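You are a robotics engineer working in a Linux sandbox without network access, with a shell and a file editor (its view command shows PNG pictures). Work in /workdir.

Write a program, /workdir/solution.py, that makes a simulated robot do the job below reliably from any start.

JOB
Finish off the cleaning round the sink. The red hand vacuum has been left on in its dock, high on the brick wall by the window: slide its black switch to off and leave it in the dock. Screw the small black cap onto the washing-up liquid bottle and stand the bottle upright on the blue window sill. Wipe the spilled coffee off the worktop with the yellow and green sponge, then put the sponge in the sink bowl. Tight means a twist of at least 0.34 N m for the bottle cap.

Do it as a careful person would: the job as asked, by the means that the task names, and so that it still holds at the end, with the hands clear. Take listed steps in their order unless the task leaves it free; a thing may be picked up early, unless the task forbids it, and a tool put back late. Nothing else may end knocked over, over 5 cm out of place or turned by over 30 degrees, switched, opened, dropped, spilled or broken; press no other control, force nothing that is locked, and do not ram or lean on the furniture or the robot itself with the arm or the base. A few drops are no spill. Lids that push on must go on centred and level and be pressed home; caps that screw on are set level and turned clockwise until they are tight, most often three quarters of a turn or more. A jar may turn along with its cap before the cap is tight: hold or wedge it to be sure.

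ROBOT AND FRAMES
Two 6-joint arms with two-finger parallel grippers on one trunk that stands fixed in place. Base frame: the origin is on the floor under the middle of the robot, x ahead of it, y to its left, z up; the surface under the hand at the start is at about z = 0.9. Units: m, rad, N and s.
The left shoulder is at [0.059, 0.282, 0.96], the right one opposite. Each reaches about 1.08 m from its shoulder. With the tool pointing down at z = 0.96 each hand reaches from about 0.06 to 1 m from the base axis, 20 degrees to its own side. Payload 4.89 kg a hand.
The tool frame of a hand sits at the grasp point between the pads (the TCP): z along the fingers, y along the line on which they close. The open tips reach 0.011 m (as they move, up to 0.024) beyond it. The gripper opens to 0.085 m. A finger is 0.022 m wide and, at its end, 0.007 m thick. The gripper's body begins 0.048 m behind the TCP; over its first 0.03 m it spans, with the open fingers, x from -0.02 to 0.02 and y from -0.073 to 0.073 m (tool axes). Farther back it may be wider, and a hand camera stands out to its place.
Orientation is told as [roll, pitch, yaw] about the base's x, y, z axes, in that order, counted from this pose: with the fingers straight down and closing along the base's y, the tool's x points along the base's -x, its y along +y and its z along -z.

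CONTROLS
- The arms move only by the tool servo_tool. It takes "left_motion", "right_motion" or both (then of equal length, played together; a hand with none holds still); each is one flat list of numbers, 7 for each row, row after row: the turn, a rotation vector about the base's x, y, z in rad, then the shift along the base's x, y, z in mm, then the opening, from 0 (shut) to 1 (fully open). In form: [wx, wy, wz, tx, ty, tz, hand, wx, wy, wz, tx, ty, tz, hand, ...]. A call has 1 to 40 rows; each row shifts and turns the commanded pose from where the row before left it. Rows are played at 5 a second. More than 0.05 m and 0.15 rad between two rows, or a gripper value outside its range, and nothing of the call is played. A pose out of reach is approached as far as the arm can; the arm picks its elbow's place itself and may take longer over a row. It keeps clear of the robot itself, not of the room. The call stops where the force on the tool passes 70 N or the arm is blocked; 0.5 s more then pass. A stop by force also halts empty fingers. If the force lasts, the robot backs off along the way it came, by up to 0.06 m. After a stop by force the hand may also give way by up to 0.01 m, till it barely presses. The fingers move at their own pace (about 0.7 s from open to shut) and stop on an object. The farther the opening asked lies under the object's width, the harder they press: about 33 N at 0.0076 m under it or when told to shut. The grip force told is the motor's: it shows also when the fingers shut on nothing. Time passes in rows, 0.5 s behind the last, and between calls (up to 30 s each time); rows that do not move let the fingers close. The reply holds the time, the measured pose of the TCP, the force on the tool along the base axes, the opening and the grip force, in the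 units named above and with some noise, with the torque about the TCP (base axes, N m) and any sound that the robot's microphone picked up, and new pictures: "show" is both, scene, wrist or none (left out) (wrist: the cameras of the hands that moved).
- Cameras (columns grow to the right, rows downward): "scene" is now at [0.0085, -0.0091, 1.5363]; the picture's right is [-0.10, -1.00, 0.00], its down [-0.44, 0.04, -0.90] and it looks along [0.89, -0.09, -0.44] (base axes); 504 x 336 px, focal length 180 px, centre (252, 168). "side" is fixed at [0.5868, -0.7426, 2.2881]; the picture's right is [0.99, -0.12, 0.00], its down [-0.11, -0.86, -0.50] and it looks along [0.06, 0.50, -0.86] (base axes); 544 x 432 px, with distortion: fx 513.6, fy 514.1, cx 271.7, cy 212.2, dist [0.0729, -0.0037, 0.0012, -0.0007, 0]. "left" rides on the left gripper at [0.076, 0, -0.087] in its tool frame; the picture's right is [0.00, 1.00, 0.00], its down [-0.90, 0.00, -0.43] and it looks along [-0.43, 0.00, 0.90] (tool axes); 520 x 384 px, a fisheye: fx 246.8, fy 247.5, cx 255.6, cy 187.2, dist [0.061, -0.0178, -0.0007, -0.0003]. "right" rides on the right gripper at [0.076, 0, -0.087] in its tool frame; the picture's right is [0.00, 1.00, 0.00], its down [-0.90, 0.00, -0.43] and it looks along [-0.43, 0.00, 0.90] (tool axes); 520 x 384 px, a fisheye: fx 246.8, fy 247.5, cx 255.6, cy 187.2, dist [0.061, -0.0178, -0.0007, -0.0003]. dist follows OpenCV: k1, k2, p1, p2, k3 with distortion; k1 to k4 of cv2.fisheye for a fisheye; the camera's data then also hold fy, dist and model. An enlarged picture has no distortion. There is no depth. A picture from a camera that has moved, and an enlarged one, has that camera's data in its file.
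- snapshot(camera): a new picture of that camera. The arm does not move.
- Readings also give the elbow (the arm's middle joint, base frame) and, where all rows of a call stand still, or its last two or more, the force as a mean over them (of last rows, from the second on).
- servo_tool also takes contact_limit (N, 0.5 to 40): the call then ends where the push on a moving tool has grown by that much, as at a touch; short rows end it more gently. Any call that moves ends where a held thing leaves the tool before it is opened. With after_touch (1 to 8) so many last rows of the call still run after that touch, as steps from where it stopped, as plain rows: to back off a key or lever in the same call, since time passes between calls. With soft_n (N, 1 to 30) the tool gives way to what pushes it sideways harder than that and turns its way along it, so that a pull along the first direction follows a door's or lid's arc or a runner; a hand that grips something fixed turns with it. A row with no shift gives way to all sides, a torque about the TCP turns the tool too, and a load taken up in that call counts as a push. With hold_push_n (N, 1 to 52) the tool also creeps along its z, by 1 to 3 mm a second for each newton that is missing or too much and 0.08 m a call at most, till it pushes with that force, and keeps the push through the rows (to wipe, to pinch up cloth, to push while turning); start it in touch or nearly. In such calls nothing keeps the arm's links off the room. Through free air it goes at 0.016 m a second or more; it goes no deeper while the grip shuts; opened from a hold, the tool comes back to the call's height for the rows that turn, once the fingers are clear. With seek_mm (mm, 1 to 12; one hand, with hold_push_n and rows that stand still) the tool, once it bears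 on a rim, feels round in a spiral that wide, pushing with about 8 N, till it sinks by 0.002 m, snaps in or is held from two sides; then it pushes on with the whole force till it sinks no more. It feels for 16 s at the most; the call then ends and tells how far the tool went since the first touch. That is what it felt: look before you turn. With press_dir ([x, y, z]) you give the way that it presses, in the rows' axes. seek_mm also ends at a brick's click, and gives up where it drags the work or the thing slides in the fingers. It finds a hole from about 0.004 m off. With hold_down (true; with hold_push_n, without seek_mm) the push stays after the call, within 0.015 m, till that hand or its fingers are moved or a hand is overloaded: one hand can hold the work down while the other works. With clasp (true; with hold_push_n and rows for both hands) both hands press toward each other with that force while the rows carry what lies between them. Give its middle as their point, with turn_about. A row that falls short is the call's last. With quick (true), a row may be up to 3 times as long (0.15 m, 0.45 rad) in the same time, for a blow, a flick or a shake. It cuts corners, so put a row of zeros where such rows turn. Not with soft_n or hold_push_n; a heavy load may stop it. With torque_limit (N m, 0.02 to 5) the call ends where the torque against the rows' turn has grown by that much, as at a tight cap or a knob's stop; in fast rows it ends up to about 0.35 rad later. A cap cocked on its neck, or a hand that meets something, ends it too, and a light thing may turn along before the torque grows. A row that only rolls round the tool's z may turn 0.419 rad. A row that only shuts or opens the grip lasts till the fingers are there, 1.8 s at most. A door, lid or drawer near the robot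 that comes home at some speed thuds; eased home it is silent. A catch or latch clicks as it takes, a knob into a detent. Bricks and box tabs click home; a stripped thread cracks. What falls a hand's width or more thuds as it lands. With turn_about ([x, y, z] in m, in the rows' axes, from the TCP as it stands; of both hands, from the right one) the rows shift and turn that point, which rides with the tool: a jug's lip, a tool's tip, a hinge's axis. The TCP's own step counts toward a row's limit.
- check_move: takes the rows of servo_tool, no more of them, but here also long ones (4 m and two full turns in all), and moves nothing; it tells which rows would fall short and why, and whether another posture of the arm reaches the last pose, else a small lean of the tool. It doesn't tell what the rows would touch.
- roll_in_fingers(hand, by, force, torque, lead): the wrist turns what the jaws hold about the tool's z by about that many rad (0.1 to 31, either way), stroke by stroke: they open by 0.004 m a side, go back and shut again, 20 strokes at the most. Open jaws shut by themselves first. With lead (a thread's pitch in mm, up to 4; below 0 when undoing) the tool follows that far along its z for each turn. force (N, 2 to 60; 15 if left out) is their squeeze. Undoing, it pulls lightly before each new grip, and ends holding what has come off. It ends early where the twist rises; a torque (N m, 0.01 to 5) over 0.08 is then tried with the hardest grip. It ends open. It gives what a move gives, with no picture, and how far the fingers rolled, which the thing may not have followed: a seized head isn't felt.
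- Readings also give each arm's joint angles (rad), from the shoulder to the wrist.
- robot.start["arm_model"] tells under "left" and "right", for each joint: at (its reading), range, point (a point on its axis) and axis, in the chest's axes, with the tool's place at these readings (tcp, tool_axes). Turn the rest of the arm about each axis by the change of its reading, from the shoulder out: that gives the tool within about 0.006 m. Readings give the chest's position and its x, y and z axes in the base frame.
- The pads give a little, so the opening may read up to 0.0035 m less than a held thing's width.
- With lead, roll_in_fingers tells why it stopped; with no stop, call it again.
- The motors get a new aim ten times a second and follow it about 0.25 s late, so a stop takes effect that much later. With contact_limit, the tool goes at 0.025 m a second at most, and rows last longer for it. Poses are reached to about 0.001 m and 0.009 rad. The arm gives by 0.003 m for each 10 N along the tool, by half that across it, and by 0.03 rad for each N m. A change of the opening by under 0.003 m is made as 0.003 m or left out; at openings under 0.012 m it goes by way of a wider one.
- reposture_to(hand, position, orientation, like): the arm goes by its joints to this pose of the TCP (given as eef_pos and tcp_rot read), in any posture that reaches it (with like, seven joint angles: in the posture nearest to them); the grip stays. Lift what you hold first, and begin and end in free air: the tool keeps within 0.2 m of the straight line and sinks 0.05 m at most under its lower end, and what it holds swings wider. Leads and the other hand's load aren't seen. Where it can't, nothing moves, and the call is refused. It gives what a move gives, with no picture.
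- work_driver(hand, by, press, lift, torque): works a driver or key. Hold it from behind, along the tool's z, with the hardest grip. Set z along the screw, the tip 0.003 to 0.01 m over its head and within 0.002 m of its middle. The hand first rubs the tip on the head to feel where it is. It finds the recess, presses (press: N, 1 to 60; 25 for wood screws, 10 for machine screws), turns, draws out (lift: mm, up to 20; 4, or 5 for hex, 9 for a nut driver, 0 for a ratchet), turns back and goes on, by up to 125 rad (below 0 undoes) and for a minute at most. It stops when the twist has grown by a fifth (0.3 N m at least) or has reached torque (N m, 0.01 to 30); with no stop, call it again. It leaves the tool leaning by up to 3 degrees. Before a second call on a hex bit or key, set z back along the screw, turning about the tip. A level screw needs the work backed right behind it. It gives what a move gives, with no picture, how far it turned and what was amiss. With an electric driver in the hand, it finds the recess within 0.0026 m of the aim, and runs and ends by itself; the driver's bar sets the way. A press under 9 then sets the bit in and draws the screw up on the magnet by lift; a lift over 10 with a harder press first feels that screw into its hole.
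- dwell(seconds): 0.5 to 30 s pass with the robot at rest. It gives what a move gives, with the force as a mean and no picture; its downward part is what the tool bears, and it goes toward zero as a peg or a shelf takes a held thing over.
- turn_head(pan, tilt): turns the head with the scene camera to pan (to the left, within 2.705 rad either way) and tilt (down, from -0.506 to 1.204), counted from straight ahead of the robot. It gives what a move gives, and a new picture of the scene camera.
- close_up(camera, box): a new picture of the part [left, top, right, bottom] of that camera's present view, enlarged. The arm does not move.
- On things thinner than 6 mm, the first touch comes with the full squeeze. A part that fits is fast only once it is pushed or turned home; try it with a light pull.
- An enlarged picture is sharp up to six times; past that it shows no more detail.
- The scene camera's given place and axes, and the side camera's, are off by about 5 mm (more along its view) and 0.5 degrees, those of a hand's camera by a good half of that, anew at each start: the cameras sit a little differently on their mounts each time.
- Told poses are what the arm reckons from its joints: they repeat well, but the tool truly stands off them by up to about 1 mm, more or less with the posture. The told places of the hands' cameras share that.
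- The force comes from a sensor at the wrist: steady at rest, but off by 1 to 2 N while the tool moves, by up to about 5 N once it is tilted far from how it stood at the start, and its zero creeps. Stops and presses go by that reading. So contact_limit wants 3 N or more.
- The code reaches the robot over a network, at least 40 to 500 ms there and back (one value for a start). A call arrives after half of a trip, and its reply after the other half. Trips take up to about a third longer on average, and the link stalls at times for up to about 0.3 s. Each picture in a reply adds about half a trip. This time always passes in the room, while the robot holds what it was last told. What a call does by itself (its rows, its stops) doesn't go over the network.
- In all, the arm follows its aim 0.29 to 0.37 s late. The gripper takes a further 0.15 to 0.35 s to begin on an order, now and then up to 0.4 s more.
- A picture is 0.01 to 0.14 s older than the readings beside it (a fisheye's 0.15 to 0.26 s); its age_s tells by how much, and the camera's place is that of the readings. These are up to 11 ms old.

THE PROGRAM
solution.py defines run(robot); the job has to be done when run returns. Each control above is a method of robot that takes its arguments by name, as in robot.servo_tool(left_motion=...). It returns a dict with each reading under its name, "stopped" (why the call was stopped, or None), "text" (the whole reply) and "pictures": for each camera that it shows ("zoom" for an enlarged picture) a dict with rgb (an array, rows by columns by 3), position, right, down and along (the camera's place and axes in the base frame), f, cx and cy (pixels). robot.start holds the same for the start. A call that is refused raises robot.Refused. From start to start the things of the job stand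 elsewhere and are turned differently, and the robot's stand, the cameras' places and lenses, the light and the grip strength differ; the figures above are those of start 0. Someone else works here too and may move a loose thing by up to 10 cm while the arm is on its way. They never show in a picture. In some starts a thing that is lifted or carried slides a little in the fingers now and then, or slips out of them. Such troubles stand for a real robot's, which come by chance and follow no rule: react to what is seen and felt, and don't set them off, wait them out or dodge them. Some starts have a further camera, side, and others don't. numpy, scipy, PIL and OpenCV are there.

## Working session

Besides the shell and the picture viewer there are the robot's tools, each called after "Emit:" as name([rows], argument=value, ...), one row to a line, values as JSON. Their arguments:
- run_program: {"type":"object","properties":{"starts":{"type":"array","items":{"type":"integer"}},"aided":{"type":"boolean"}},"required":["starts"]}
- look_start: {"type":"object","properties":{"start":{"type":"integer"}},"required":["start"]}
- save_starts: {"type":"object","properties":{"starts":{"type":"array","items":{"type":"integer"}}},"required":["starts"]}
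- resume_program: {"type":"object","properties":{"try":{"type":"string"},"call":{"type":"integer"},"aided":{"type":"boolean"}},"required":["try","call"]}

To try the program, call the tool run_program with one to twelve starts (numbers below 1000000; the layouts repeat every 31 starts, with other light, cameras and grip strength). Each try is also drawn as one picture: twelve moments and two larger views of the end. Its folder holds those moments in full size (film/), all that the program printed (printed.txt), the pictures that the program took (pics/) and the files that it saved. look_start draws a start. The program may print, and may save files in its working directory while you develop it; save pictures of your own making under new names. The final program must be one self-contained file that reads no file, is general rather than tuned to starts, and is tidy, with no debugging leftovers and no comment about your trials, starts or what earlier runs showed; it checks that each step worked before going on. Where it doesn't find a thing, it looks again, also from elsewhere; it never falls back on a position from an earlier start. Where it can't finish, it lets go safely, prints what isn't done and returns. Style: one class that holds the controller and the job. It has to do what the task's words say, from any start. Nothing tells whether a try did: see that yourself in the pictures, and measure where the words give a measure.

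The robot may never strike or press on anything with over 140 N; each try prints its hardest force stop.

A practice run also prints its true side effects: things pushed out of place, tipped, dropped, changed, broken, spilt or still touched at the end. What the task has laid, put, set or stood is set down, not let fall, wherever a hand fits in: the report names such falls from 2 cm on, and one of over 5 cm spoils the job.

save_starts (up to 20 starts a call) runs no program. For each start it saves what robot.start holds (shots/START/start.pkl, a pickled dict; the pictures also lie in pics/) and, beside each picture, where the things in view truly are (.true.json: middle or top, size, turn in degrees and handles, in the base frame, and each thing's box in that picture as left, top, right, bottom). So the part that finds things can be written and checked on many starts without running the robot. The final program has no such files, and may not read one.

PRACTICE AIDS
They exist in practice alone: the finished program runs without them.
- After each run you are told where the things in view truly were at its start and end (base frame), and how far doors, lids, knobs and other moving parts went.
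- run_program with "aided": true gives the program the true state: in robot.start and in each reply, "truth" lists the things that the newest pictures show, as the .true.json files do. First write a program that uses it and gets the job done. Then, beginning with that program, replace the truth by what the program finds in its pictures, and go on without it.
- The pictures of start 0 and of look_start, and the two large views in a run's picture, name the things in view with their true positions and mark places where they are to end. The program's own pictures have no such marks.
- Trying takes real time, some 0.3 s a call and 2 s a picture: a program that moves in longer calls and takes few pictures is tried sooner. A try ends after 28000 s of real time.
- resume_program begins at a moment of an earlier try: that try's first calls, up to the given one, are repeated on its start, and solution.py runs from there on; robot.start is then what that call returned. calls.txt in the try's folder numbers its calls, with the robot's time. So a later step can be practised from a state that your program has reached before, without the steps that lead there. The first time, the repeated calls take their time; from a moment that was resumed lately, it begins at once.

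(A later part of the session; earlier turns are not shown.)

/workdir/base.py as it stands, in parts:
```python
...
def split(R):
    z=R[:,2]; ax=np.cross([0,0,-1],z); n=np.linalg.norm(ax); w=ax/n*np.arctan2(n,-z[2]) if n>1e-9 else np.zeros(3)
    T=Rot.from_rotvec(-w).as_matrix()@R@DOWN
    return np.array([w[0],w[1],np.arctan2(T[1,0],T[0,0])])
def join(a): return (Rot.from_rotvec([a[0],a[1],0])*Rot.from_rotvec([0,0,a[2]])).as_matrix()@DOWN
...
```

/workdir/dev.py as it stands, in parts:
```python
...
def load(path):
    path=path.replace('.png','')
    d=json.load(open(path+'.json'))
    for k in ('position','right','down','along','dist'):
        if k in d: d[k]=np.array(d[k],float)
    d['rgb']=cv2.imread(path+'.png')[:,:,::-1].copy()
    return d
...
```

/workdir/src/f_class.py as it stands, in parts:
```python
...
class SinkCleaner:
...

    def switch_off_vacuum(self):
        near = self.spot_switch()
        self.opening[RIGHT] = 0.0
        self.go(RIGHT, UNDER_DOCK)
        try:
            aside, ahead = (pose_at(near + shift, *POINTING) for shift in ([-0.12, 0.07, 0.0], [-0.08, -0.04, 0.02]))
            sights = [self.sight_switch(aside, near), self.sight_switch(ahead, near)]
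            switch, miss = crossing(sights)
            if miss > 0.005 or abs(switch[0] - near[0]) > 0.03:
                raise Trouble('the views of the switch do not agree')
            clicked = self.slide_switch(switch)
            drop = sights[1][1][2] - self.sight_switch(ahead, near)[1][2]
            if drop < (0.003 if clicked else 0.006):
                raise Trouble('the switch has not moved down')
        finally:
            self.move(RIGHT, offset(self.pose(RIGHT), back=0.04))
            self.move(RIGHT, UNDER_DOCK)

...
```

```bash
cd /workdir && sed -n '/^#3[0-9] /,/^#75 /p' runs/016_start16/log.txt | cut -c1-260 | head -80; echo ......; sed -n '/^#3[5-9] /,/^#60 /p' runs/016_start21/log.txt | cut -c1-260 | head -60
```

```text
#30 t=48 withdraw r [-0.1292, -0.3601, 1.23] [0.0, 0.0] F [0.0, 0.0, 0.5] T [0.02, 0.0, 0.0] w 0.0846 g 0.1
#31 t=49 cap_bottle/search_bottle/search l [-0.0795, 0.2102, 1.2496] [-0.0, 5.0] F [0.2, 0.2, 0.3] T [-0.04, 0.04, 0.0] w 0.085 g 0.0
#32 t=49     find_bottle [[-0.14, 0.145, 0.897], 50] true ([-0.135, 0.148, 0.985], 52.0, 0) 0.5s
#33 t=50 cap_bottle/search l [-0.0796, 0.2101, 1.2498] [-0.0, 5.0] F [0.5, 0.3, 0.5] T [-0.06, 0.07, 0.0] w 0.085 g 0.1
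#34 t=50     find_cap [[-0.107, 0.286, 0.897], 0.0] true ([-0.1, 0.288, 0.907], -90.0, 0) 0.8s
#35 t=54 cap_bottle/shift_bottle/approach l [-0.1523, 0.1424, 1.1683] [10.0, 30.0] F [0.7, 0.0, -0.2] T [0.03, 0.03, 0.04] w 0.0593 g 0.1
#36 t=54     find_bottle [[-0.138, 0.146, 0.897], 60] true ([-0.135, 0.148, 0.985], 52.0, 0) 0.1s
#37 t=56 cap_bottle/shift_bottle/approach l [-0.1487, 0.1441, 1.1181] [10.0, 30.0] F [-0.1, -0.3, 0.8] T [0.05, 0.0, 0.06] w 0.0593 g 0.1
#38 t=56     find_bottle [[-0.137, 0.147, 0.897], 65] true ([-0.135, 0.148, 0.985], 52.0, 0) 0.1s
#39 t=58 cap_bottle/shift_bottle/approach l [-0.1483, 0.1449, 1.0775] [10.0, 30.0] F [0.6, -0.1, 0.5] T [0.03, 0.07, 0.07] w 0.0593 g 0.0
#39 t=58     way_round [[-0.01, 0.138, 0.897]] true None 0.0s
#40 t=60 cap_bottle/shift_bottle/force l [-0.1484, 0.1449, 1.0777] [10.0, 30.0] F [0.55, 0.06, 0.43] T [0.04, 0.04, 0.07] w 0.0593 g 0.0
#41 t=61 cap_bottle/shift_bottle/grip l [-0.1483, 0.1449, 1.0777] [10.0, 30.0] F [0.9, -0.3, 0.7] T [-0.05, 0.08, 0.06] w 0.0172 g 35.3
#42 t=63 cap_bottle/shift_bottle/lift_bottle l [-0.148, 0.145, 1.0864] [10.0, 30.0] F [1.1, 0.0, -2.4] T [0.02, 0.09, 0.03] w 0.0144 g 34.3
#43 t=64 cap_bottle/shift_bottle/lift_bottle/force l [-0.148, 0.145, 1.0863] [10.0, 30.0] F [0.93, -0.08, -2.45] T [0.04, 0.1, 0.05] w 0.0144 g 34.5
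#44 t=68 cap_bottle/shift_bottle l [-0.0218, 0.1365, 1.0875] [10.0, 30.0] F [0.9, -0.5, -1.5] T [0.07, 0.12, 0.07] w 0.0144 g 34.6
#45 t=71 cap_bottle/shift_bottle l [-0.0192, 0.1453, 1.0863] [-35.0, 30.0] F [1.3, 0.1, -2.6] T [0.01, 0.12, -0.04] w 0.0144 g 34.3
#46 t=73 cap_bottle/shift_bottle/touch_down l [-0.0191, 0.1445, 1.0782] [-34.0, 30.0] F [1.9, 0.4, -0.1] T [-0.06, 0.07, -0.06] w 0.0144 g 34.5 stopped in row 8 (left hand): the force on the tool changed by as much as was asked; the commanded pose now lies on 
#47 t=75 cap_bottle/shift_bottle/grip l [-0.0193, 0.1448, 1.0783] [-35.0, 30.0] F [1.9, 0.1, -0.4] T [0.01, 0.21, -0.06] w 0.0593 g 0.0
#48 t=77 cap_bottle/shift_bottle l [-0.0193, 0.1446, 1.1484] [-35.0, 30.0] F [1.7, 0.1, -0.9] T [-0.01, 0.15, -0.07] w 0.0593 g 0.0
#49 t=80 cap_bottle/hold_bottle l [-0.0099, 0.138, 1.1517] [0.0, 0.0] F [-0.1, 1.0, 1.0] T [-0.14, -0.01, -0.01] w 0.0593 g 0.2
#50 t=80     find_bottle [[-0.011, 0.135, 0.897], 145] true ([-0.007, 0.137, 0.985], -33.0, 0) 0.1s
#50 t=80 TROUBLE cap_bottle Trouble('the bottle stands askew')
#51 t=83 withdraw l [-0.0806, 0.21, 1.2504] [-0.0, 5.0] F [0.8, 0.1, 0.5] T [0.0, 0.11, -0.02] w 0.085 g 0.0
#52 t=84 withdraw r [-0.1303, -0.3597, 1.23] [0.0, 0.0] F [-0.3, 0.3, 0.2] T [-0.04, -0.05, -0.01] w 0.0846 g 0.1
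#53 t=85 cap_bottle/search_bottle/search l [-0.0801, 0.2105, 1.2502] [-0.0, 5.0] F [0.8, 0.1, 0.3] T [0.01, 0.11, -0.02] w 0.085 g 0.0
#54 t=85     find_bottle [[-0.012, 0.134, 0.897], 145] true ([-0.007, 0.137, 0.985], -33.0, 0) 0.6s
#55 t=87 cap_bottle/search l [-0.0797, 0.2091, 1.2503] [-0.0, 5.0] F [0.9, 0.5, 0.3] T [-0.06, 0.12, 0.0] w 0.085 g 0.1
#56 t=87     find_cap [[-0.107, 0.285, 0.897], 0.0] true ([-0.1, 0.288, 0.907], -90.0, 0) 1.0s
#57 t=91 cap_bottle/shift_bottle/approach l [-0.0229, 0.1323, 1.1678] [10.0, 30.0] F [1.0, 1.0, 0.3] T [-0.1, 0.11, -0.02] w 0.0601 g 0.1
#58 t=91     find_bottle [[-0.011, 0.135, 0.897], 135] true ([-0.007, 0.137, 0.985], -33.0, 0) 0.1s
#59 t=92 cap_bottle/shift_bottle/approach l [-0.0228, 0.1334, 1.1171] [10.0, 30.0] F [0.6, -0.3, 1.0] T [0.06, 0.1, 0.08] w 0.0601 g 0.0
#60 t=92     find_bottle [[-0.01, 0.135, 0.897], 140] true ([-0.007, 0.137, 0.985], -33.0, 0) 0.2s
#61 t=94 cap_bottle/shift_bottle/approach l [-0.0211, 0.1326, 1.0781] [10.0, 30.0] F [0.8, 0.0, 0.2] T [0.03, 0.08, 0.06] w 0.0601 g 0.0
#61 t=94     way_round [[-0.01, 0.138, 0.897]] true None 0.0s
#62 t=96 cap_bottle/shift_bottle/force l [-0.021, 0.1326, 1.0785] [10.0, 30.0] F [0.84, 0.11, 0.42] T [0.04, 0.1, 0.06] w 0.0601 g 0.1
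#63 t=98 cap_bottle/shift_bottle/grip l [-0.021, 0.1326, 1.0783] [10.0, 30.0] F [0.9, 0.1, 0.3] T [0.02, 0.08, 0.03] w 0.0172 g 34.4
#64 t=100 cap_bottle/shift_bottle/lift_bottle l [-0.0215, 0.1331, 1.0878] [10.0, 30.0] F [0.7, 0.0, -2.2] T [0.03, 0.06, 0.02] w 0.0172 g 34.4
#65 t=101 cap_bottle/shift_bottle/lift_bottle/force l [-0.0214, 0.1331, 1.0875] [10.0, 30.0] F [0.92, -0.17, -2.21] T [0.05, 0.13, 0.03] w 0.0172 g 35.0
#66 t=102 cap_bottle/shift_bottle l [-0.0213, 0.1354, 1.087] [10.0, 30.0] F [0.7, -0.5, -2.1] T [0.09, 0.08, 0.07] w 0.0172 g 34.9
#67 t=106 cap_bottle/shift_bottle l [-0.0137, 0.1274, 1.087] [70.0, 30.0] F [-0.7, -0.9, -0.2] T [-0.05, -0.1, -0.01] w 0.0172 g 34.7
#68 t=108 cap_bottle/shift_bottle/touch_down l [-0.0136, 0.1272, 1.0784] [70.0, 30.0] F [-0.7, 0.2, 2.3] T [-0.17, -0.1, -0.04] w 0.0172 g 35.0 stopped in row 8 (left hand): the force on the tool changed by as much as was asked; the commanded pose now lies on 
#69 t=110 cap_bottle/shift_bottle/grip l [-0.0136, 0.1272, 1.0784] [70.0, 30.0] F [-0.9, 0.2, 1.9] T [-0.18, -0.13, -0.03] w 0.0597 g 0.0
#70 t=112 cap_bottle/shift_bottle l [-0.0137, 0.128, 1.1488] [70.0, 30.0] F [-0.8, -0.7, 1.0] T [0.0, -0.13, -0.04] w 0.0597 g 0.0
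#71 t=117 cap_bottle/hold_bottle l [-0.0099, 0.1374, 1.1518] [0.0, 0.0] F [0.0, -0.1, 0.4] T [-0.01, -0.01, -0.02] w 0.0597 g 0.1
#72 t=117     find_bottle [[-0.01, 0.139, 0.897], 50] true ([-0.007, 0.14, 0.985], 42.0, 0) 0.1s
#73 t=122 cap_bottle/hold_bottle r [-0.1285, 0.0963, 1.1224] [20.0, 65.0] F [-0.3, 2.2, 0.3] T [-0.19, 0.02, -0.26] w 0.0846 g 0.2
#74 t=124 cap_bottle/hold_bottle r [-0.0905, 0.1089, 0.9832] [20.0, 65.0] F [-0.5, 2.5, 0.9] T [-0.24, 0.09, -0.3] w 0.0846 g 0.0
#75 t=124     find_bottle [[-0.01, 0.139, 0.897], 50] true ([-0.007, 0.14, 0.985], 42.0, 0) 0.1s
......
#35 t=53     find_bottle [[-0.028, 0.133, 0.897], 80] true ([-0.029, 0.132, 0.985], 79.0, 0) 0.1s
#36 t=54 cap_bottle/shift_bottle/approach l [-0.0388, 0.1302, 1.1177] [10.0, 30.0] F [-1.1, -0.4, 1.8] T [0.04, -0.02, -0.02] w 0.0591 g 0.2
#37 t=54     find_bottle [[-0.028, 0.133, 0.897], 85] true ([-0.029, 0.132, 0.985], 79.0, 0) 0.1s
#38 t=56 cap_bottle/shift_bottle/approach l [-0.0395, 0.1317, 1.0778] [10.0, 30.0] F [-1.2, -1.2, 1.4] T [0.15, -0.05, 0.04] w 0.0591 g 0.0
#38 t=56     way_round [[-0.01, 0.138, 0.897]] true None 0.0s
#39 t=58 cap_bottle/shift_bottle/force l [-0.0395, 0.1317, 1.0781] [10.0, 30.0] F [-1.21, -1.22, 1.56] T [0.15, -0.04, 0.05] w 0.0591 g 0.1
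#40 t=60 cap_bottle/shift_bottle/grip l [-0.0395, 0.1317, 1.0781] [10.0, 30.0] F [-1.3, -1.1, 1.7] T [0.15, -0.05, 0.02] w 0.0224 g 31.8
#41 t=61 cap_bottle/shift_bottle/lift_bottle l [-0.039, 0.1316, 1.0872] [10.0, 30.0] F [-0.8, -1.2, 1.4] T [0.1, -0.11, 0.0] w 0.0224 g 31.4
#42 t=62 cap_bottle/shift_bottle/lift_bottle/force l [-0.0389, 0.1315, 1.0872] [10.0, 30.0] F [-0.53, -1.17, 1.13] T [0.1, 0.01, 0.01] w 0.0224 g 31.8
#43 t=64 cap_bottle/shift_bottle/touch_down l [-0.0389, 0.1314, 1.0871] [10.0, 30.0] F [-0.7, -1.3, 1.2] T [0.0, -0.06, -0.02] w 0.0224 g 32.3 stopped in row 3 (left hand): the force on the tool changed by as much as was asked; the commanded pose now lies on t
#43 t=64 TROUBLE cap_bottle Trouble('the bottle did not come up')
#44 t=65 withdraw/grip l [-0.0389, 0.1315, 1.0871] [10.0, 30.0] F [-1.1, -1.1, 0.8] T [0.14, -0.08, 0.02] w 0.0599 g 0.1
#45 t=67 withdraw l [-0.0394, 0.1317, 1.1352] [10.0, 30.0] F [-1.2, -0.9, 0.2] T [0.13, -0.14, 0.01] w 0.0599 g 0.1
#46 t=69 withdraw l [-0.0799, 0.2091, 1.2496] [0.0, 5.0] F [-0.5, -0.2, 0.0] T [0.04, -0.07, 0.0] w 0.0853 g 0.1
#47 t=70 withdraw r [-0.1304, -0.3601, 1.2296] [-0.0, 0.0] F [-0.3, 0.2, 0.4] T [-0.01, -0.05, 0.0] w 0.0853 g 0.0
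#48 t=71 cap_bottle/search_bottle/search l [-0.0803, 0.2107, 1.2505] [0.0, 5.0] F [-0.3, -0.4, 0.2] T [0.05, -0.03, 0.0] w 0.0853 g 0.1
#49 t=71     find_bottle [[-0.027, 0.132, 0.897], 75] true ([-0.029, 0.132, 0.985], 78.0, 0) 0.5s
#50 t=73 cap_bottle/search l [-0.0793, 0.2102, 1.2496] [-0.0, 5.0] F [-0.4, -0.4, -0.2] T [0.06, -0.05, 0.01] w 0.0848 g 0.0
#51 t=73     find_cap [[-0.104, 0.286, 0.897], 0.0] true ([-0.104, 0.288, 0.907], -90.0, 0) 1.0s
#52 t=77 cap_bottle/shift_bottle/approach l [-0.0388, 0.1298, 1.1676] [10.0, 30.0] F [-1.8, 0.1, 1.4] T [-0.01, -0.1, -0.07] w 0.0599 g 0.1
#53 t=77     find_bottle [[-0.028, 0.133, 0.897], 80] true ([-0.029, 0.132, 0.985], 78.0, 0) 0.1s
#54 t=79 cap_bottle/shift_bottle/approach l [-0.0392, 0.1312, 1.1185] [10.0, 30.0] F [-1.0, -0.9, 2.1] T [0.1, 0.02, 0.02] w 0.0599 g 0.1
#55 t=79     find_bottle [[-0.028, 0.133, 0.897], 90] true ([-0.029, 0.132, 0.985], 78.0, 0) 0.1s
#56 t=81 cap_bottle/shift_bottle/approach l [-0.0391, 0.131, 1.0775] [10.0, 30.0] F [-1.2, -1.2, 1.1] T [0.14, -0.06, 0.04] w 0.0599 g 0.1
#56 t=81     way_round [[-0.01, 0.138, 0.897]] true None 0.0s
#57 t=82 cap_bottle/shift_bottle/force l [-0.0391, 0.131, 1.0777] [10.0, 30.0] F [-1.25, -1.08, 1.28] T [0.15, -0.11, 0.04] w 0.0599 g 0.1
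#58 t=84 cap_bottle/shift_bottle/grip l [-0.0391, 0.131, 1.0777] [10.0, 30.0] F [-1.6, -1.7, 1.1] T [0.22, -0.12, 0.06] w 0.0224 g 31.7
#59 t=86 cap_bottle/shift_bottle/lift_bottle l [-0.039, 0.1302, 1.0864] [10.0, 30.0] F [-1.6, -1.2, -0.2] T [0.14, -0.05, 0.02] w 0.0224 g 31.4
#60 t=87 cap_bottle/shift_bottle/lift_bottle/force l [-0.0387, 0.1304, 1.0867] [10.0, 30.0] F [-1.28, -0.75, -0.78] T [0.08, -0.08, -0.02] w 0.0224 g 31.5
```

```bash
cd /workdir && cat > mv.py <<'E'
import sys,glob,json,numpy as np
for d in sorted(sum([glob.glob(f'runs/{r}_start*') for r in sys.argv[1:]],[])):
    try: P=json.load(open(d+'/log.json'))
    except Exception as e: print(d,e); continue
    out=[]
    for name in ('washing-up liquid bottle','bottle cap','sponge'):
        last=None
        for p in P:
            t=p['truth'].get(name)
            if t is None: continue
            c=np.array(t['centre'])
            if last is not None and np.linalg.norm(c-last)>0.012:
                out.append(f"{name.split()[-1]}@{p['n']}:{p['tag'].split('/')[-2:][0]}:{np.linalg.norm(c-last)*1000:.0f}")
            last=c
    print(d[5:],' '.join(out))
E
python3 mv.py 014 016
```

```text
014_start11 bottle@51:bottle_from_above:42 bottle@158:stand_bottle_on_sill:370 cap@106:free_spot_on_sill:245 cap@158:stand_bottle_on_sill:370 sponge@185:look_for_coffee:165 sponge@191:put_sponge_in_bowl:414
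014_start12 bottle@52:bottle_from_above:148 bottle@127:stand_bottle_on_sill:363 cap@108:free_spot_on_sill:241 cap@127:stand_bottle_on_sill:363 sponge@154:look_for_coffee:164 sponge@160:put_sponge_in_bowl:421
014_start13 bottle@50:bottle_from_above:108 bottle@124:stand_bottle_on_sill:358 cap@105:free_spot_on_sill:241 cap@124:stand_bottle_on_sill:357 sponge@151:look_for_coffee:194 sponge@157:put_sponge_in_bowl:420
014_start14 bottle@50:bottle_from_above:167 bottle@124:stand_bottle_on_sill:358 cap@105:free_spot_on_sill:237 cap@124:stand_bottle_on_sill:358 sponge@151:look_for_coffee:194 sponge@157:put_sponge_in_bowl:419
016_start15 bottle@51:bottle_from_above:90 bottle@125:stand_bottle_on_sill:360 cap@106:free_spot_on_sill:243 cap@125:stand_bottle_on_sill:360 sponge@152:look_for_coffee:215 sponge@158:put_sponge_in_bowl:418
016_start16 bottle@50:bottle_from_above:128 bottle@202:stand_bottle_on_sill:360 cap@183:free_spot_on_sill:237 cap@202:stand_bottle_on_sill:360 sponge@229:look_for_coffee:178 sponge@235:put_sponge_in_bowl:420
016_start17 bottle@53:bottle_from_above:162 bottle@127:stand_bottle_on_sill:361 cap@108:free_spot_on_sill:234 cap@127:stand_bottle_on_sill:361 sponge@154:look_for_coffee:189 sponge@160:put_sponge_in_bowl:421
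016_start18 bottle@50:bottle_from_above:67 bottle@127:stand_bottle_on_sill:360 cap@108:free_spot_on_sill:239 cap@127:stand_bottle_on_sill:360 sponge@154:look_for_coffee:159 sponge@160:put_sponge_in_bowl:420
016_start19 bottle@53:bottle_from_above:198 bottle@128:stand_bottle_on_sill:353 cap@108:free_spot_on_sill:236 cap@128:stand_bottle_on_sill:353 sponge@155:look_for_coffee:179 sponge@161:put_sponge_in_bowl:421
016_start20 bottle@52:bottle_from_above:224 bottle@126:stand_bottle_on_sill:364 cap@107:free_spot_on_sill:236 cap@126:stand_bottle_on_sill:364 sponge@153:look_for_coffee:197 sponge@159:put_sponge_in_bowl:416
016_start21 bottle@67:bottle_from_above:19 bottle@142:stand_bottle_on_sill:360 cap@123:free_spot_on_sill:235 cap@142:stand_bottle_on_sill:360 sponge@169:look_for_coffee:199 sponge@175:put_sponge_in_bowl:422
016_start22 bottle@50:bottle_from_above:105 bottle@124:stand_bottle_on_sill:366 cap@105:free_spot_on_sill:237 cap@124:stand_bottle_on_sill:366 sponge@151:look_for_coffee:190 sponge@157:put_sponge_in_bowl:418
```

Emit:
run_program(starts=[23,24,25,26,27,28,29,30], aided=true)

```text
start 23: the program ran to its end; ended at 325 s after 162 calls; force stops 0; side effects: none; picture: runs/017_start23/film.png
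truly, at the start (base frame, m): vacuum switch middle [0.809, -0.442, 1.683], slid to 0.009 (shut 0.0, open 0.009); washing-up liquid bottle middle [0.703, 0.15, 0.985], turned 50.0 degrees; window sill top [0.974, 0.05, 0.93], turned -90.0 degrees; sponge middle [0.663, -0.512, 0.916]; sink bowl top [0.631, -0.121, 0.74], turned -90.0 degrees; roll of sandwich bags middle [0.718, 0.518, 1.242], turned -90.0 degrees; bottle cap middle [0.53, 0.34, 0.907], turned -90.0 degrees; roll of freezer bags middle [0.743, 0.553, 1.255], turned -90.0 degrees; tap spout middle [0.762, 0.033, 1.148], turned to 0.0 degrees (shut -15.0, open 95.0); waste knob middle [0.468, 0.079, 0.908], turned to -0.0 degrees (shut 0.0, open 70.0); roll of bin bags middle [0.743, 0.602, 1.257], turned -90.0 degrees; ice cube bag box middle [0.742, 0.602, 1.295], turned 0.0 degrees; washing soda box middle [0.685, 0.684, 1.298], turned -90.0 degrees; tap lever middle [0.784, -0.007, 1.012], turned to 0.0 degrees (shut 0.0, open 30.0); soap pump middle [0.896, 0.496, 1.134], slid to -0.0 (shut 0.0, open 0.013)
truly, at the end (base frame, m): vacuum switch middle [0.811, -0.442, 1.674], slid to 0.0 (shut 0.0, open 0.009); washing-up liquid bottle middle [0.97, 0.259, 1.018], turned -1.0 degrees; window sill top [0.974, 0.05, 0.93], turned -90.0 degrees; sponge middle [0.599, -0.169, 0.756]; sink bowl top [0.631, -0.121, 0.74], turned -90.0 degrees; roll of sandwich bags middle [0.718, 0.518, 1.242], turned -90.0 degrees; tap spout middle [0.762, 0.033, 1.148], turned to 0.0 degrees (shut -15.0, open 95.0); roll of freezer bags middle [0.743, 0.553, 1.255], turned -90.0 degrees; roll of bin bags middle [0.743, 0.602, 1.257], turned -90.0 degrees; ice cube bag box middle [0.742, 0.602, 1.295], turned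 0.0 degrees; waste knob middle [0.468, 0.079, 0.908], turned to -0.0 degrees (shut 0.0, open 70.0); tap lever middle [0.784, -0.007, 1.012], turned to 0.0 degrees (shut 0.0, open 30.0); soap pump middle [0.896, 0.496, 1.134], slid to -0.0 (shut 0.0, open 0.013); bottle cap middle [0.97, 0.259, 1.1], turned 122.0 degrees; tap temperature collar middle [0.784, 0.01, 0.963], turned to -0.0 degrees (shut -30.0, open 45.0)
truly, parts that move: vacuum switch slides from 0 (shut) to 9 (open) mm: 9 at the start, 0 to 9 on the way, 0 at the end; tap spout turns from -15 (shut) to 95 (open) degrees: 0 at the start, 0 to 0 on the way, 0 at the end; waste knob turns from 0 (shut) to 70 (open) degrees: -0 at the start, -0 to -0 on the way, -0 at the end; tap lever turns from 0 (shut) to 30 (open) degrees: 0 at the start, 0 to 0 on the way, 0 at the end; soap pump slides from 0 (shut) to 13 (open) mm: -0 at the start, -0 to -0 on the way, -0 at the end; tap temperature collar turns from -30 (shut) to 45 (open) degrees: -0 at the start, -0 to -0 on the way, -0 at the end; waste pin slides from 0 (shut) to 11 (open) mm: -0 at the start, -0 to -0 on the way, -0 at the end; window handle turns from 0 (shut) to 180 (open) degrees: 0 at the start, 0 to 0 on the way, 0 at the end
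#161 t=325 END

start 24: the program ran to its end; ended at 320 s after 158 calls; force stops 0; side effects: none; picture: runs/017_start24/film.png
truly, at the start (base frame, m): vacuum switch middle [0.809, -0.442, 1.683], slid to 0.009 (shut 0.0, open 0.009); washing-up liquid bottle middle [0.74, 0.254, 0.986], turned 16.0 degrees; window sill top [0.974, 0.05, 0.93], turned -90.0 degrees; sponge middle [0.715, -0.394, 0.916]; sink bowl top [0.631, -0.121, 0.74], turned -90.0 degrees; bottle cap middle [0.53, 0.34, 0.907], turned -90.0 degrees; roll of freezer bags middle [0.743, 0.553, 1.255], turned -90.0 degrees; tap spout middle [0.762, 0.033, 1.148], turned to 0.0 degrees (shut -15.0, open 95.0); waste knob middle [0.468, 0.079, 0.908], turned to -0.0 degrees (shut 0.0, open 70.0); roll of bin bags middle [0.743, 0.602, 1.257], turned -90.0 degrees; ice cube bag box middle [0.742, 0.602, 1.295], turned 0.0 degrees; washing soda box middle [0.685, 0.684, 1.298], turned -90.0 degrees; tap lever middle [0.784, -0.007, 1.012], turned to 0.0 degrees (shut 0.0, open 30.0); soap pump middle [0.896, 0.496, 1.134], slid to -0.0 (shut 0.0, open 0.013)
truly, at the end (base frame, m): vacuum switch middle [0.808, -0.442, 1.674], slid to -0.0 (shut 0.0, open 0.009); washing-up liquid bottle middle [0.971, 0.268, 1.018], turned 1.0 degrees; window sill top [0.974, 0.05, 0.93], turned -90.0 degrees; sponge middle [0.603, -0.162, 0.756]; sink bowl top [0.631, -0.121, 0.74], turned -90.0 degrees; tap spout middle [0.762, 0.033, 1.148], turned to 0.0 degrees (shut -15.0, open 95.0); waste knob middle [0.468, 0.079, 0.908], turned to -0.0 degrees (shut 0.0, open 70.0); soap pump middle [0.896, 0.496, 1.134], slid to -0.0 (shut 0.0, open 0.013); washing soda box middle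 [0.685, 0.684, 1.298], turned -90.0 degrees; bottle cap middle [0.971, 0.268, 1.1], turned 103.0 degrees
truly, parts that move: vacuum switch slides from 0 (shut) to 9 (open) mm: 9 at the start, -0 to 9 on the way, -0 at the end; tap spout turns from -15 (shut) to 95 (open) degrees: 0 at the start, 0 to 0 on the way, 0 at the end; waste knob turns from 0 (shut) to 70 (open) degrees: -0 at the start, -0 to -0 on the way, -0 at the end; tap lever turns from 0 (shut) to 30 (open) degrees: 0 at the start, 0 to 0 on the way, 0 at the end; soap pump slides from 0 (shut) to 13 (open) mm: -0 at the start, -0 to -0 on the way, -0 at the end; tap temperature collar turns from -30 (shut) to 45 (open) degrees: -0 at the start, -0 to -0 on the way, -0 at the end; right stop valve turns from 0 (shut) to 360 (open) degrees: 360 at the start, 360 to 360 on the way, 360 at the end; window handle turns from 0 (shut) to 180 (open) degrees: 0 at the start, 0 to 0 on the way, 0 at the end
#157 t=320 END

start 25: the program ran to its end; ended at 340 s after 162 calls; force stops 0; side effects: none; picture: runs/017_start25/film.png
truly, at the start (base frame, m): vacuum switch middle [0.809, -0.442, 1.683], slid to 0.009 (shut 0.0, open 0.009); washing-up liquid bottle middle [0.516, 0.157, 0.985], turned 129.0 degrees; window sill top [0.974, 0.05, 0.93], turned -90.0 degrees; sponge middle [0.744, -0.387, 0.916]; sink bowl top [0.631, -0.121, 0.74], turned -90.0 degrees; bottle cap middle [0.53, 0.34, 0.907], turned -90.0 degrees; roll of freezer bags middle [0.743, 0.553, 1.255], turned -90.0 degrees; tap spout middle [0.762, 0.033, 1.148], turned to 0.0 degrees (shut -15.0, open 95.0); waste knob middle [0.468, 0.079, 0.908], turned to -0.0 degrees (shut 0.0, open 70.0);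 roll of bin bags middle [0.743, 0.602, 1.257], turned -90.0 degrees; ice cube bag box middle [0.742, 0.602, 1.295], turned 0.0 degrees; washing soda box middle [0.685, 0.684, 1.298], turned -90.0 degrees; tap lever middle [0.784, -0.007, 1.012], turned to 0.0 degrees (shut 0.0, open 30.0); soap pump middle [0.896, 0.496, 1.134], slid to -0.0 (shut 0.0, open 0.013)
truly, at the end (base frame, m): vacuum switch middle [0.811, -0.442, 1.674], slid to -0.0 (shut 0.0, open 0.009); washing-up liquid bottle middle [0.975, 0.266, 1.018], turned -174.0 degrees; window sill top [0.974, 0.05, 0.93], turned -90.0 degrees; sponge middle [0.6, -0.17, 0.756]; sink bowl top [0.631, -0.121, 0.74], turned -90.0 degrees; tap spout middle [0.762, 0.033, 1.148], turned to 0.0 degrees (shut -15.0, open 95.0); waste knob middle [0.468, 0.079, 0.908], turned to -0.0 degrees (shut 0.0, open 70.0); tap lever middle [0.784, -0.007, 1.012], turned to 0.0 degrees (shut 0.0, open 30.0); soap pump middle [0.896, 0.496, 1.134], slid to -0.0 (shut 0.0, open 0.013); capsule lid middle [0.727, -0.682, 1.113], turned to -0.0 degrees (shut 0.0, open 95.0); tap temperature collar middle [0.784, 0.01, 0.963], turned to -0.0 degrees (shut -30.0, open 45.0)
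truly, parts that move: vacuum switch slides from 0 (shut) to 9 (open) mm: 9 at the start, -0 to 9 on the way, -0 at the end; tap spout turns from -15 (shut) to 95 (open) degrees: 0 at the start, 0 to 0 on the way, 0 at the end; waste knob turns from 0 (shut) to 70 (open) degrees: -0 at the start, -0 to -0 on the way, -0 at the end; tap lever turns from 0 (shut) to 30 (open) degrees: 0 at the start, 0 to 0 on the way, 0 at the end; soap pump slides from 0 (shut) to 13 (open) mm: -0 at the start, -0 to -0 on the way, -0 at the end; tap temperature collar turns from -30 (shut) to 45 (open) degrees: -0 at the start, -0 to -0 on the way, -0 at the end; capsule lid turns from 0 (shut) to 95 (open) degrees: -0 at the start, -0 to -0 on the way, -0 at the end; waste pin slides from 0 (shut) to 11 (open) mm: -0 at the start, -0 to -0 on the way, -0 at the end
#161 t=340 END

start 26: the program ran to its end; ended at 279 s after 163 calls; force stops 0; side effects: none; picture: runs/017_start26/film.png
truly, at the start (base frame, m): vacuum switch middle [0.809, -0.442, 1.683], slid to 0.009 (shut 0.0, open 0.009); washing-up liquid bottle middle [0.476, 0.179, 0.985], turned 13.0 degrees; window sill top [0.974, 0.05, 0.93], turned -90.0 degrees; sponge middle [0.738, -0.394, 0.916]; sink bowl top [0.631, -0.121, 0.74], turned -90.0 degrees; roll of sandwich bags middle [0.718, 0.518, 1.242], turned -90.0 degrees; bottle cap middle [0.53, 0.34, 0.907], turned -90.0 degrees; roll of freezer bags middle [0.743, 0.553, 1.255], turned -90.0 degrees; tap spout middle [0.762, 0.033, 1.148], turned to 0.0 degrees (shut -15.0, open 95.0); waste knob middle [0.468, 0.079, 0.908], turned to -0.0 degrees (shut 0.0, open 70.0); roll of bin bags middle [0.743, 0.602, 1.257],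 turned -90.0 degrees; ice cube bag box middle [0.742, 0.602, 1.295], turned 0.0 degrees; washing soda box middle [0.685, 0.684, 1.298], turned -90.0 degrees; soap pump middle [0.896, 0.496, 1.134], slid to -0.0 (shut 0.0, open 0.013)
truly, at the end (base frame, m): vacuum switch middle [0.81, -0.442, 1.674], slid to -0.0 (shut 0.0, open 0.009); washing-up liquid bottle middle [0.969, 0.26, 1.018], turned 6.0 degrees; window sill top [0.974, 0.05, 0.93], turned -90.0 degrees; sponge middle [0.602, -0.171, 0.756]; sink bowl top [0.631, -0.121, 0.74], turned -90.0 degrees; roll of sandwich bags middle [0.718, 0.518, 1.242], turned -90.0 degrees; tap spout middle [0.762, 0.033, 1.148], turned to 0.0 degrees (shut -15.0, open 95.0); roll of freezer bags middle [0.743, 0.553, 1.255], turned -90.0 degrees; roll of bin bags middle [0.743, 0.602, 1.257], turned -90.0 degrees; ice cube bag box middle [0.742, 0.602, 1.295], turned 0.0 degrees; waste knob middle [0.468, 0.079, 0.908], turned to -0.0 degrees (shut 0.0, open 70.0); tap lever middle [0.784, -0.007, 1.012], turned to 0.0 degrees (shut 0.0, open 30.0); soap pump middle [0.896, 0.496, 1.134], slid to -0.0 (shut 0.0, open 0.013); bottle cap middle [0.969, 0.26, 1.1], turned 100.0 degrees; washing soda box middle [0.685, 0.684, 1.298], turned -90.0 degrees; tap temperature collar middle [0.784, 0.01, 0.963], turned to -0.0 degrees (shut -30.0, open 45.0)
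truly, parts that move: vacuum switch slides from 0 (shut) to 9 (open) mm: 9 at the start, -0 to 9 on the way, -0 at the end; tap spout turns from -15 (shut) to 95 (open) degrees: 0 at the start, 0 to 0 on the way, 0 at the end; waste knob turns from 0 (shut) to 70 (open) degrees: -0 at the start, -0 to -0 on the way, -0 at the end; soap pump slides from 0 (shut) to 13 (open) mm: -0 at the start, -0 to -0 on the way, -0 at the end; tap temperature collar turns from -30 (shut) to 45 (open) degrees: -0 at the start, -0 to -0 on the way, -0 at the end; tap lever turns from 0 (shut) to 30 (open) degrees: 0 at the start, 0 to 0 on the way, 0 at the end; waste pin slides from 0 (shut) to 11 (open) mm: -0 at the start, -0 to -0 on the way, -0 at the end; window handle turns from 0 (shut) to 180 (open) degrees: 0 at the start, 0 to 0 on the way, 0 at the end
#162 t=279 END

start 27: the program ran to its end; ended at 297 s after 163 calls; force stops 0; side effects: none; picture: runs/017_start27/film.png
truly, at the start (base frame, m): vacuum switch middle [0.809, -0.442, 1.683], slid to 0.009 (shut 0.0, open 0.009); washing-up liquid bottle middle [0.716, 0.178, 0.985], turned 120.0 degrees; window sill top [0.974, 0.05, 0.93], turned -90.0 degrees; sponge middle [0.731, -0.423, 0.916]; sink bowl top [0.631, -0.121, 0.74], turned -90.0 degrees; bottle cap middle [0.53, 0.34, 0.907], turned -90.0 degrees; roll of freezer bags middle [0.743, 0.553, 1.255], turned -90.0 degrees; tap spout middle [0.762, 0.033, 1.148], turned to 0.0 degrees (shut -15.0, open 95.0); waste knob middle [0.468, 0.079, 0.908], turned to -0.0 degrees (shut 0.0, open 70.0); roll of bin bags middle [0.743, 0.602, 1.257], turned -90.0 degrees; ice cube bag box middle [0.742, 0.602, 1.295], turned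 0.0 degrees; washing soda box middle [0.685, 0.684, 1.298], turned -90.0 degrees; tap lever middle [0.784, -0.007, 1.012], turned to 0.0 degrees (shut 0.0, open 30.0); soap pump middle [0.896, 0.496, 1.134], slid to -0.0 (shut 0.0, open 0.013)
truly, at the end (base frame, m): vacuum switch middle [0.807, -0.442, 1.674], slid to 0.0001 (shut 0.0, open 0.009); washing-up liquid bottle middle [0.969, 0.256, 1.018], turned -175.0 degrees; window sill top [0.974, 0.05, 0.93], turned -90.0 degrees; sponge middle [0.603, -0.174, 0.756]; sink bowl top [0.631, -0.121, 0.74], turned -90.0 degrees; tap spout middle [0.762, 0.033, 1.148], turned to 0.0 degrees (shut -15.0, open 95.0); roll of bin bags middle [0.743, 0.602, 1.257], turned -90.0 degrees; waste knob middle [0.468, 0.079, 0.908], turned to -0.0 degrees (shut 0.0, open 70.0); tap lever middle [0.784, -0.007, 1.012], turned to 0.0 degrees (shut 0.0, open 30.0); soap pump middle [0.896, 0.496, 1.134], slid to -0.0 (shut 0.0, open 0.013); bottle cap middle [0.969, 0.256, 1.1], turned 100.0 degrees; tap temperature collar middle [0.784, 0.01, 0.963], turned to -0.0 degrees (shut -30.0, open 45.0); capsule lid middle [0.727, -0.682, 1.113], turned to -0.0 degrees (shut 0.0, open 95.0); washing soda box middle [0.685, 0.684, 1.298], turned -90.0 degrees
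truly, parts that move: vacuum switch slides from 0 (shut) to 9 (open) mm: 9 at the start, 0.1 to 9 on the way, 0.1 at the end; tap spout turns from -15 (shut) to 95 (open) degrees: 0 at the start, 0 to 0 on the way, 0 at the end; waste knob turns from 0 (shut) to 70 (open) degrees: -0 at the start, -0 to -0 on the way, -0 at the end; tap lever turns from 0 (shut) to 30 (open) degrees: 0 at the start, 0 to 0 on the way, 0 at the end; soap pump slides from 0 (shut) to 13 (open) mm: -0 at the start, -0 to -0 on the way, -0 at the end; tap temperature collar turns from -30 (shut) to 45 (open) degrees: -0 at the start, -0 to -0 on the way, -0 at the end; capsule lid turns from 0 (shut) to 95 (open) degrees: -0 at the start, -0 to -0 on the way, -0 at the end; right stop valve turns from 0 (shut) to 360 (open) degrees: 360 at the start, 360 to 360 on the way, 360 at the end
#162 t=297 END

start 28: the program ran to its end; ended at 295 s after 160 calls; force stops 0; side effects: none; picture: runs/017_start28/film.png
truly, at the start (base frame, m): vacuum switch middle [0.809, -0.492, 1.683], slid to 0.009 (shut 0.0, open 0.009); washing-up liquid bottle middle [0.461, 0.288, 0.986], turned -135.0 degrees; window sill top [0.974, 0.0, 0.93], turned -90.0 degrees; sponge middle [0.667, -0.439, 0.917]; sink bowl top [0.631, -0.171, 0.74], turned -90.0 degrees; bottle cap middle [0.53, 0.29, 0.907], turned -90.0 degrees; roll of freezer bags middle [0.743, 0.503, 1.255], turned -90.0 degrees; roll of bin bags middle [0.743, 0.552, 1.257], turned -90.0 degrees; ice cube bag box middle [0.742, 0.552, 1.295], turned 0.0 degrees; tap spout middle [0.762, -0.017, 1.148], turned to 0.0 degrees (shut -15.0, open 95.0); washing soda box middle [0.685, 0.634, 1.298], turned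 -90.0 degrees; waste knob middle [0.468, 0.029, 0.908], turned to -0.0 degrees (shut 0.0, open 70.0); tap lever middle [0.784, -0.057, 1.012], turned to 0.0 degrees (shut 0.0, open 30.0); soap pump middle [0.896, 0.446, 1.134], slid to -0.0 (shut 0.0, open 0.013); pack of sponge cloths middle [0.747, 0.561, 1.483], turned -90.0 degrees; right stop valve middle [0.845, 0.534, 1.064], turned to 360.0 degrees (shut 0.0, open 360.0)
truly, at the end (base frame, m): vacuum switch middle [0.811, -0.492, 1.674], slid to 0.0001 (shut 0.0, open 0.009); washing-up liquid bottle middle [0.973, 0.211, 1.018], turned 175.0 degrees; window sill top [0.974, 0.0, 0.93], turned -90.0 degrees; sponge middle [0.599, -0.219, 0.756]; sink bowl top [0.631, -0.171, 0.74], turned -90.0 degrees; tap spout middle [0.762, -0.017, 1.148], turned to 0.0 degrees (shut -15.0, open 95.0); waste knob middle [0.468, 0.029, 0.908], turned to -0.0 degrees (shut 0.0, open 70.0); tap lever middle [0.784, -0.057, 1.012], turned to 0.0 degrees (shut 0.0, open 30.0); soap pump middle [0.896, 0.446, 1.134], slid to -0.0 (shut 0.0, open 0.013); bottle cap middle [0.973, 0.211, 1.1], turned 88.0 degrees; tap temperature collar middle [0.784, -0.04, 0.963], turned to -0.0 degrees (shut -30.0, open 45.0)
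truly, parts that move: vacuum switch slides from 0 (shut) to 9 (open) mm: 9 at the start, 0.1 to 9 on the way, 0.1 at the end; tap spout turns from -15 (shut) to 95 (open) degrees: 0 at the start, 0 to 0 on the way, 0 at the end; waste knob turns from 0 (shut) to 70 (open) degrees: -0 at the start, -0 to -0 on the way, -0 at the end; tap lever turns from 0 (shut) to 30 (open) degrees: 0 at the start, 0 to 0 on the way, 0 at the end; soap pump slides from 0 (shut) to 13 (open) mm: -0 at the start, -0 to -0 on the way, -0 at the end; right stop valve turns from 0 (shut) to 360 (open) degrees: 360 at the start, 360 to 360 on the way, 360 at the end; tap temperature collar turns from -30 (shut) to 45 (open) degrees: -0 at the start, -0 to -0 on the way, -0 at the end; waste pin slides from 0 (shut) to 11 (open) mm: -0 at the start, -0 to -0 on the way, -0 at the end
#159 t=295 END

start 29: the program ran to its end; ended at 355 s after 176 calls; force stops 0; side effects: none; picture: runs/017_start29/film.png
truly, at the start (base frame, m): vacuum switch middle [0.809, -0.542, 1.683], slid to 0.009 (shut 0.0, open 0.009); washing-up liquid bottle middle [0.465, 0.258, 0.986], turned -9.0 degrees; window sill top [0.974, -0.05, 0.93], turned -90.0 degrees; sponge middle [0.647, -0.578, 0.916]; sink bowl top [0.631, -0.221, 0.74], turned -90.0 degrees; roll of sandwich bags middle [0.718, 0.418, 1.242], turned -90.0 degrees; roll of freezer bags middle [0.743, 0.452, 1.255], turned -90.0 degrees; roll of bin bags middle [0.743, 0.502, 1.257], turned -90.0 degrees; bottle cap middle [0.53, 0.24, 0.907], turned -90.0 degrees; ice cube bag box middle [0.742, 0.502, 1.295], turned 0.0 degrees; tap spout middle [0.762, -0.067, 1.148], turned to 0.0 degrees (shut -15.0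, open 95.0); washing soda box middle [0.685, 0.584, 1.298], turned -90.0 degrees; tap lever middle [0.784, -0.107, 1.012], turned to 0.0 degrees (shut 0.0, open 30.0); soap pump middle [0.896, 0.396, 1.134], slid to -0.0 (shut 0.0, open 0.013); pack of sponge cloths middle [0.747, 0.511, 1.483], turned -90.0 degrees; waste knob middle [0.468, -0.021, 0.908], turned to -0.0 degrees (shut 0.0, open 70.0)
truly, at the end (base frame, m): vacuum switch middle [0.811, -0.543, 1.674], slid to -0.0 (shut 0.0, open 0.009); washing-up liquid bottle middle [0.969, 0.161, 1.018], turned 6.0 degrees; window sill top [0.974, -0.05, 0.93], turned -90.0 degrees; sponge middle [0.604, -0.27, 0.756]; sink bowl top [0.631, -0.221, 0.74], turned -90.0 degrees; tap spout middle [0.762, -0.067, 1.148], turned to 0.0 degrees (shut -15.0, open 95.0); roll of freezer bags middle [0.743, 0.452, 1.255], turned -90.0 degrees; roll of bin bags middle [0.743, 0.502, 1.257], turned -90.0 degrees; ice cube bag box middle [0.742, 0.502, 1.295], turned 0.0 degrees; waste knob middle [0.468, -0.021, 0.908], turned to -0.0 degrees (shut 0.0, open 70.0); tap lever middle [0.784, -0.107, 1.012], turned to 0.0 degrees (shut 0.0, open 30.0); soap pump middle [0.896, 0.396, 1.134], slid to -0.0 (shut 0.0, open 0.013); bottle cap middle [0.969, 0.161, 1.1], turned 93.0 degrees; washing soda box middle [0.685, 0.584, 1.298], turned -90.0 degrees; tap temperature collar middle [0.784, -0.09, 0.963], turned to -0.0 degrees (shut -30.0, open 45.0)
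truly, parts that move: vacuum switch slides from 0 (shut) to 9 (open) mm: 9 at the start, -0 to 9 on the way, -0 at the end; tap spout turns from -15 (shut) to 95 (open) degrees: 0 at the start, 0 to 0 on the way, 0 at the end; tap lever turns from 0 (shut) to 30 (open) degrees: 0 at the start, 0 to 0 on the way, 0 at the end; soap pump slides from 0 (shut) to 13 (open) mm: -0 at the start, -0 to -0 on the way, -0 at the end; waste knob turns from 0 (shut) to 70 (open) degrees: -0 at the start, -0 to -0 on the way, -0 at the end; right stop valve turns from 0 (shut) to 360 (open) degrees: 360 at the start, 360 to 360 on the way, 360 at the end; tap temperature collar turns from -30 (shut) to 45 (open) degrees: -0 at the start, -0 to -0 on the way, -0 at the end; waste pin slides from 0 (shut) to 11 (open) mm: -0 at the start, -0 to -0 on the way, -0 at the end
#175 t=354 END

start 30: the program ran to its end; ended at 281 s after 162 calls; force stops 0; side effects: none; picture: runs/017_start30/film.png
truly, at the start (base frame, m): vacuum switch middle [0.809, -0.442, 1.683], slid to 0.009 (shut 0.0, open 0.009); washing-up liquid bottle middle [0.629, 0.249, 0.985], turned 101.0 degrees; window sill top [0.974, 0.05, 0.93], turned -90.0 degrees; sponge middle [0.645, -0.437, 0.916]; sink bowl top [0.631, -0.121, 0.74], turned -90.0 degrees; bottle cap middle [0.53, 0.34, 0.907], turned -90.0 degrees; roll of freezer bags middle [0.743, 0.553, 1.255], turned -90.0 degrees; tap spout middle [0.762, 0.033, 1.148], turned to 0.0 degrees (shut -15.0, open 95.0); waste knob middle [0.468, 0.079, 0.908], turned to -0.0 degrees (shut 0.0, open 70.0); roll of bin bags middle [0.743, 0.602, 1.257], turned -90.0 degrees; ice cube bag box middle [0.742, 0.602, 1.295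], turned 0.0 degrees; washing soda box middle [0.685, 0.684, 1.298], turned -90.0 degrees; tap lever middle [0.784, -0.007, 1.012], turned to 0.0 degrees (shut 0.0, open 30.0); soap pump middle [0.896, 0.496, 1.134], slid to -0.0 (shut 0.0, open 0.013)
truly, at the end (base frame, m): vacuum switch middle [0.81, -0.442, 1.674], slid to -0.0 (shut 0.0, open 0.009); washing-up liquid bottle middle [0.977, 0.253, 1.018], turned 3.0 degrees; window sill top [0.974, 0.05, 0.93], turned -90.0 degrees; sponge middle [0.6, -0.178, 0.756]; sink bowl top [0.631, -0.121, 0.74], turned -90.0 degrees; tap spout middle [0.762, 0.033, 1.148], turned to 0.0 degrees (shut -15.0, open 95.0); waste knob middle [0.468, 0.079, 0.908], turned to -0.0 degrees (shut 0.0, open 70.0); ice cube bag box middle [0.742, 0.602, 1.295], turned 0.0 degrees; tap lever middle [0.784, -0.007, 1.012], turned to 0.0 degrees (shut 0.0, open 30.0); soap pump middle [0.896, 0.496, 1.134], slid to -0.0 (shut 0.0, open 0.013); tap temperature collar middle [0.784, 0.01, 0.963], turned to -0.0 degrees (shut -30.0, open 45.0); capsule lid middle [0.727, -0.682, 1.113], turned to -0.0 degrees (shut 0.0, open 95.0)
truly, parts that move: vacuum switch slides from 0 (shut) to 9 (open) mm: 9 at the start, -0 to 9 on the way, -0 at the end; tap spout turns from -15 (shut) to 95 (open) degrees: 0 at the start, 0 to 0 on the way, 0 at the end; waste knob turns from 0 (shut) to 70 (open) degrees: -0 at the start, -0 to -0 on the way, -0 at the end; tap lever turns from 0 (shut) to 30 (open) degrees: 0 at the start, 0 to 0 on the way, 0 at the end; soap pump slides from 0 (shut) to 13 (open) mm: -0 at the start, -0 to -0 on the way, -0 at the end; tap temperature collar turns from -30 (shut) to 45 (open) degrees: -0 at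 the start, -0 to -0 on the way, -0 at the end; capsule lid turns from 0 (shut) to 95 (open) degrees: -0 at the start, -0 to -0 on the way, -0 at the end; right stop valve turns from 0 (shut) to 360 (open) degrees: 360 at the start, 360 to 360 on the way, 360 at the end
#161 t=281 END
```

```bash
cd /workdir; python3 mv.py 017; cut -d' ' -f3 runs/017_start29/log.txt | uniq -c | sed -n 1,200p | awk '{printf "%s:%s ", $2,$1}' | sed 's/cap_bottle\///g; s/stand_bottle_on_sill/sbs/g; s/switch_off_vacuum/sov/g' | cut -c1-3000
```

```text
017_start23 bottle@52:bottle_from_above:90 bottle@125:stand_bottle_on_sill:358 cap@106:free_spot_on_sill:239 cap@125:stand_bottle_on_sill:358 sponge@152:look_for_coffee:169 sponge@158:put_sponge_in_bowl:422
017_start24 bottle@47:bottle_from_above:133 bottle@121:stand_bottle_on_sill:360 cap@102:free_spot_on_sill:230 cap@121:stand_bottle_on_sill:360 sponge@148:look_for_coffee:196 sponge@154:put_sponge_in_bowl:427
017_start25 bottle@51:bottle_from_above:108 bottle@125:stand_bottle_on_sill:366 cap@106:free_spot_on_sill:233 cap@125:stand_bottle_on_sill:366 sponge@152:look_for_coffee:214 sponge@158:put_sponge_in_bowl:419
017_start26 bottle@51:bottle_from_above:148 bottle@126:stand_bottle_on_sill:354 cap@106:free_spot_on_sill:239 cap@126:stand_bottle_on_sill:354 sponge@153:look_for_coffee:208 sponge@159:put_sponge_in_bowl:419
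017_start27 bottle@52:bottle_from_above:95 bottle@126:stand_bottle_on_sill:355 cap@106:free_spot_on_sill:239 cap@126:stand_bottle_on_sill:355 sponge@153:look_for_coffee:197 sponge@159:put_sponge_in_bowl:418
017_start28 bottle@50:bottle_from_above:208 bottle@123:stand_bottle_on_sill:364 cap@104:free_spot_on_sill:230 cap@123:stand_bottle_on_sill:364 sponge@150:look_for_coffee:174 sponge@156:put_sponge_in_bowl:422
017_start29 bottle@50:bottle_from_above:233 bottle@139:stand_bottle_on_sill:350 cap@119:free_spot_on_sill:240 cap@139:stand_bottle_on_sill:350 sponge@166:look_for_coffee:157 sponge@172:put_sponge_in_bowl:422
017_start30 bottle@50:bottle_from_above:71 bottle@125:stand_bottle_on_sill:363 cap@106:free_spot_on_sill:245 cap@125:stand_bottle_on_sill:362 sponge@152:look_for_coffee:157 sponge@158:put_sponge_in_bowl:419
:1 OK:1 :1 sov:1 sov/sight_switch:1 :1 sov/sight_switch:1 :2 sov/slide_switch:3 sov/slide_switch/force:1 sov/slide_switch:11 sov/sight_switch:1 :1 sov:2 OK:1 withdraw:1 withdraw/grip:1 withdraw:1 search_bottle/search:1 :1 search:1 :1 shift_bottle/approach:1 :1 shift_bottle/approach:1 :1 shift_bottle/approach:1 :1 shift_bottle/force:1 shift_bottle/grip:1 shift_bottle/lift_bottle:1 shift_bottle/lift_bottle/force:1 shift_bottle:3 shift_bottle/touch_down:1 shift_bottle/grip:1 shift_bottle:1 hold_bottle:1 :1 hold_bottle:2 :1 hold_bottle:1 hold_bottle/grip:1 measure_neck:1 :1 measure_neck:2 :1 take_cap/approach:1 :1 take_cap/approach:1 :1 take_cap/approach:1 take_cap/grip:2 take_cap:1 take_cap/grip:1 cap_bottle:1 seat_cap:2 seat_cap/force:2 seat_cap/touch_down:1 seat_cap:2 seat_cap/force:2 seat_cap:1 seat_cap/force:2 screw_cap/twist_cap:3 cap_bottle:1 seat_cap:2 seat_cap/force:2 seat_cap/touch_down:1 seat_cap:2 seat_cap/force:2 screw_cap/twist_cap:18 OK:1 withdraw/grip:1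 withdraw:2 withdraw/grip:1 withdraw:3 sbs/free_spot_on_sill:1 :1 sbs/search_bottle/search:1 :1 sbs:1 :1 sbs:2 :1 sbs:1 sbs/grip:1 sbs/lift_bottle:1 sbs/lift_bottle/force:1 :1 sbs/carry_to_sill:4 sbs/touch_down:1 sbs/grip:1 sbs:1 :1 OK:1 withdraw:4 wipe_coffee/search:1 :1 wipe_coffee/take_sponge/search:1 :1 wipe_coffee/take_sponge/approach:1 :1 wipe_coffee/take_sponge/approach:1 :1 wipe_coffee/take_sponge/approach:1 wipe_coffee/take_sponge/grip:1 wipe_coffee/take_sponge:1 wipe_coffee/wipe:1 wipe_coffee/wipe/touch_down:1 wipe_coffee/wipe:8 wipe_coffee:1 :1 OK:1 put_sponge_in_bowl:2 put_sponge_in_bowl/put_sponge_down/touch_down:1 put_sponge_in_bowl/grip:1 put_sponge_in_bowl:1 :1 OK:1 withdraw:3 END:1 
```

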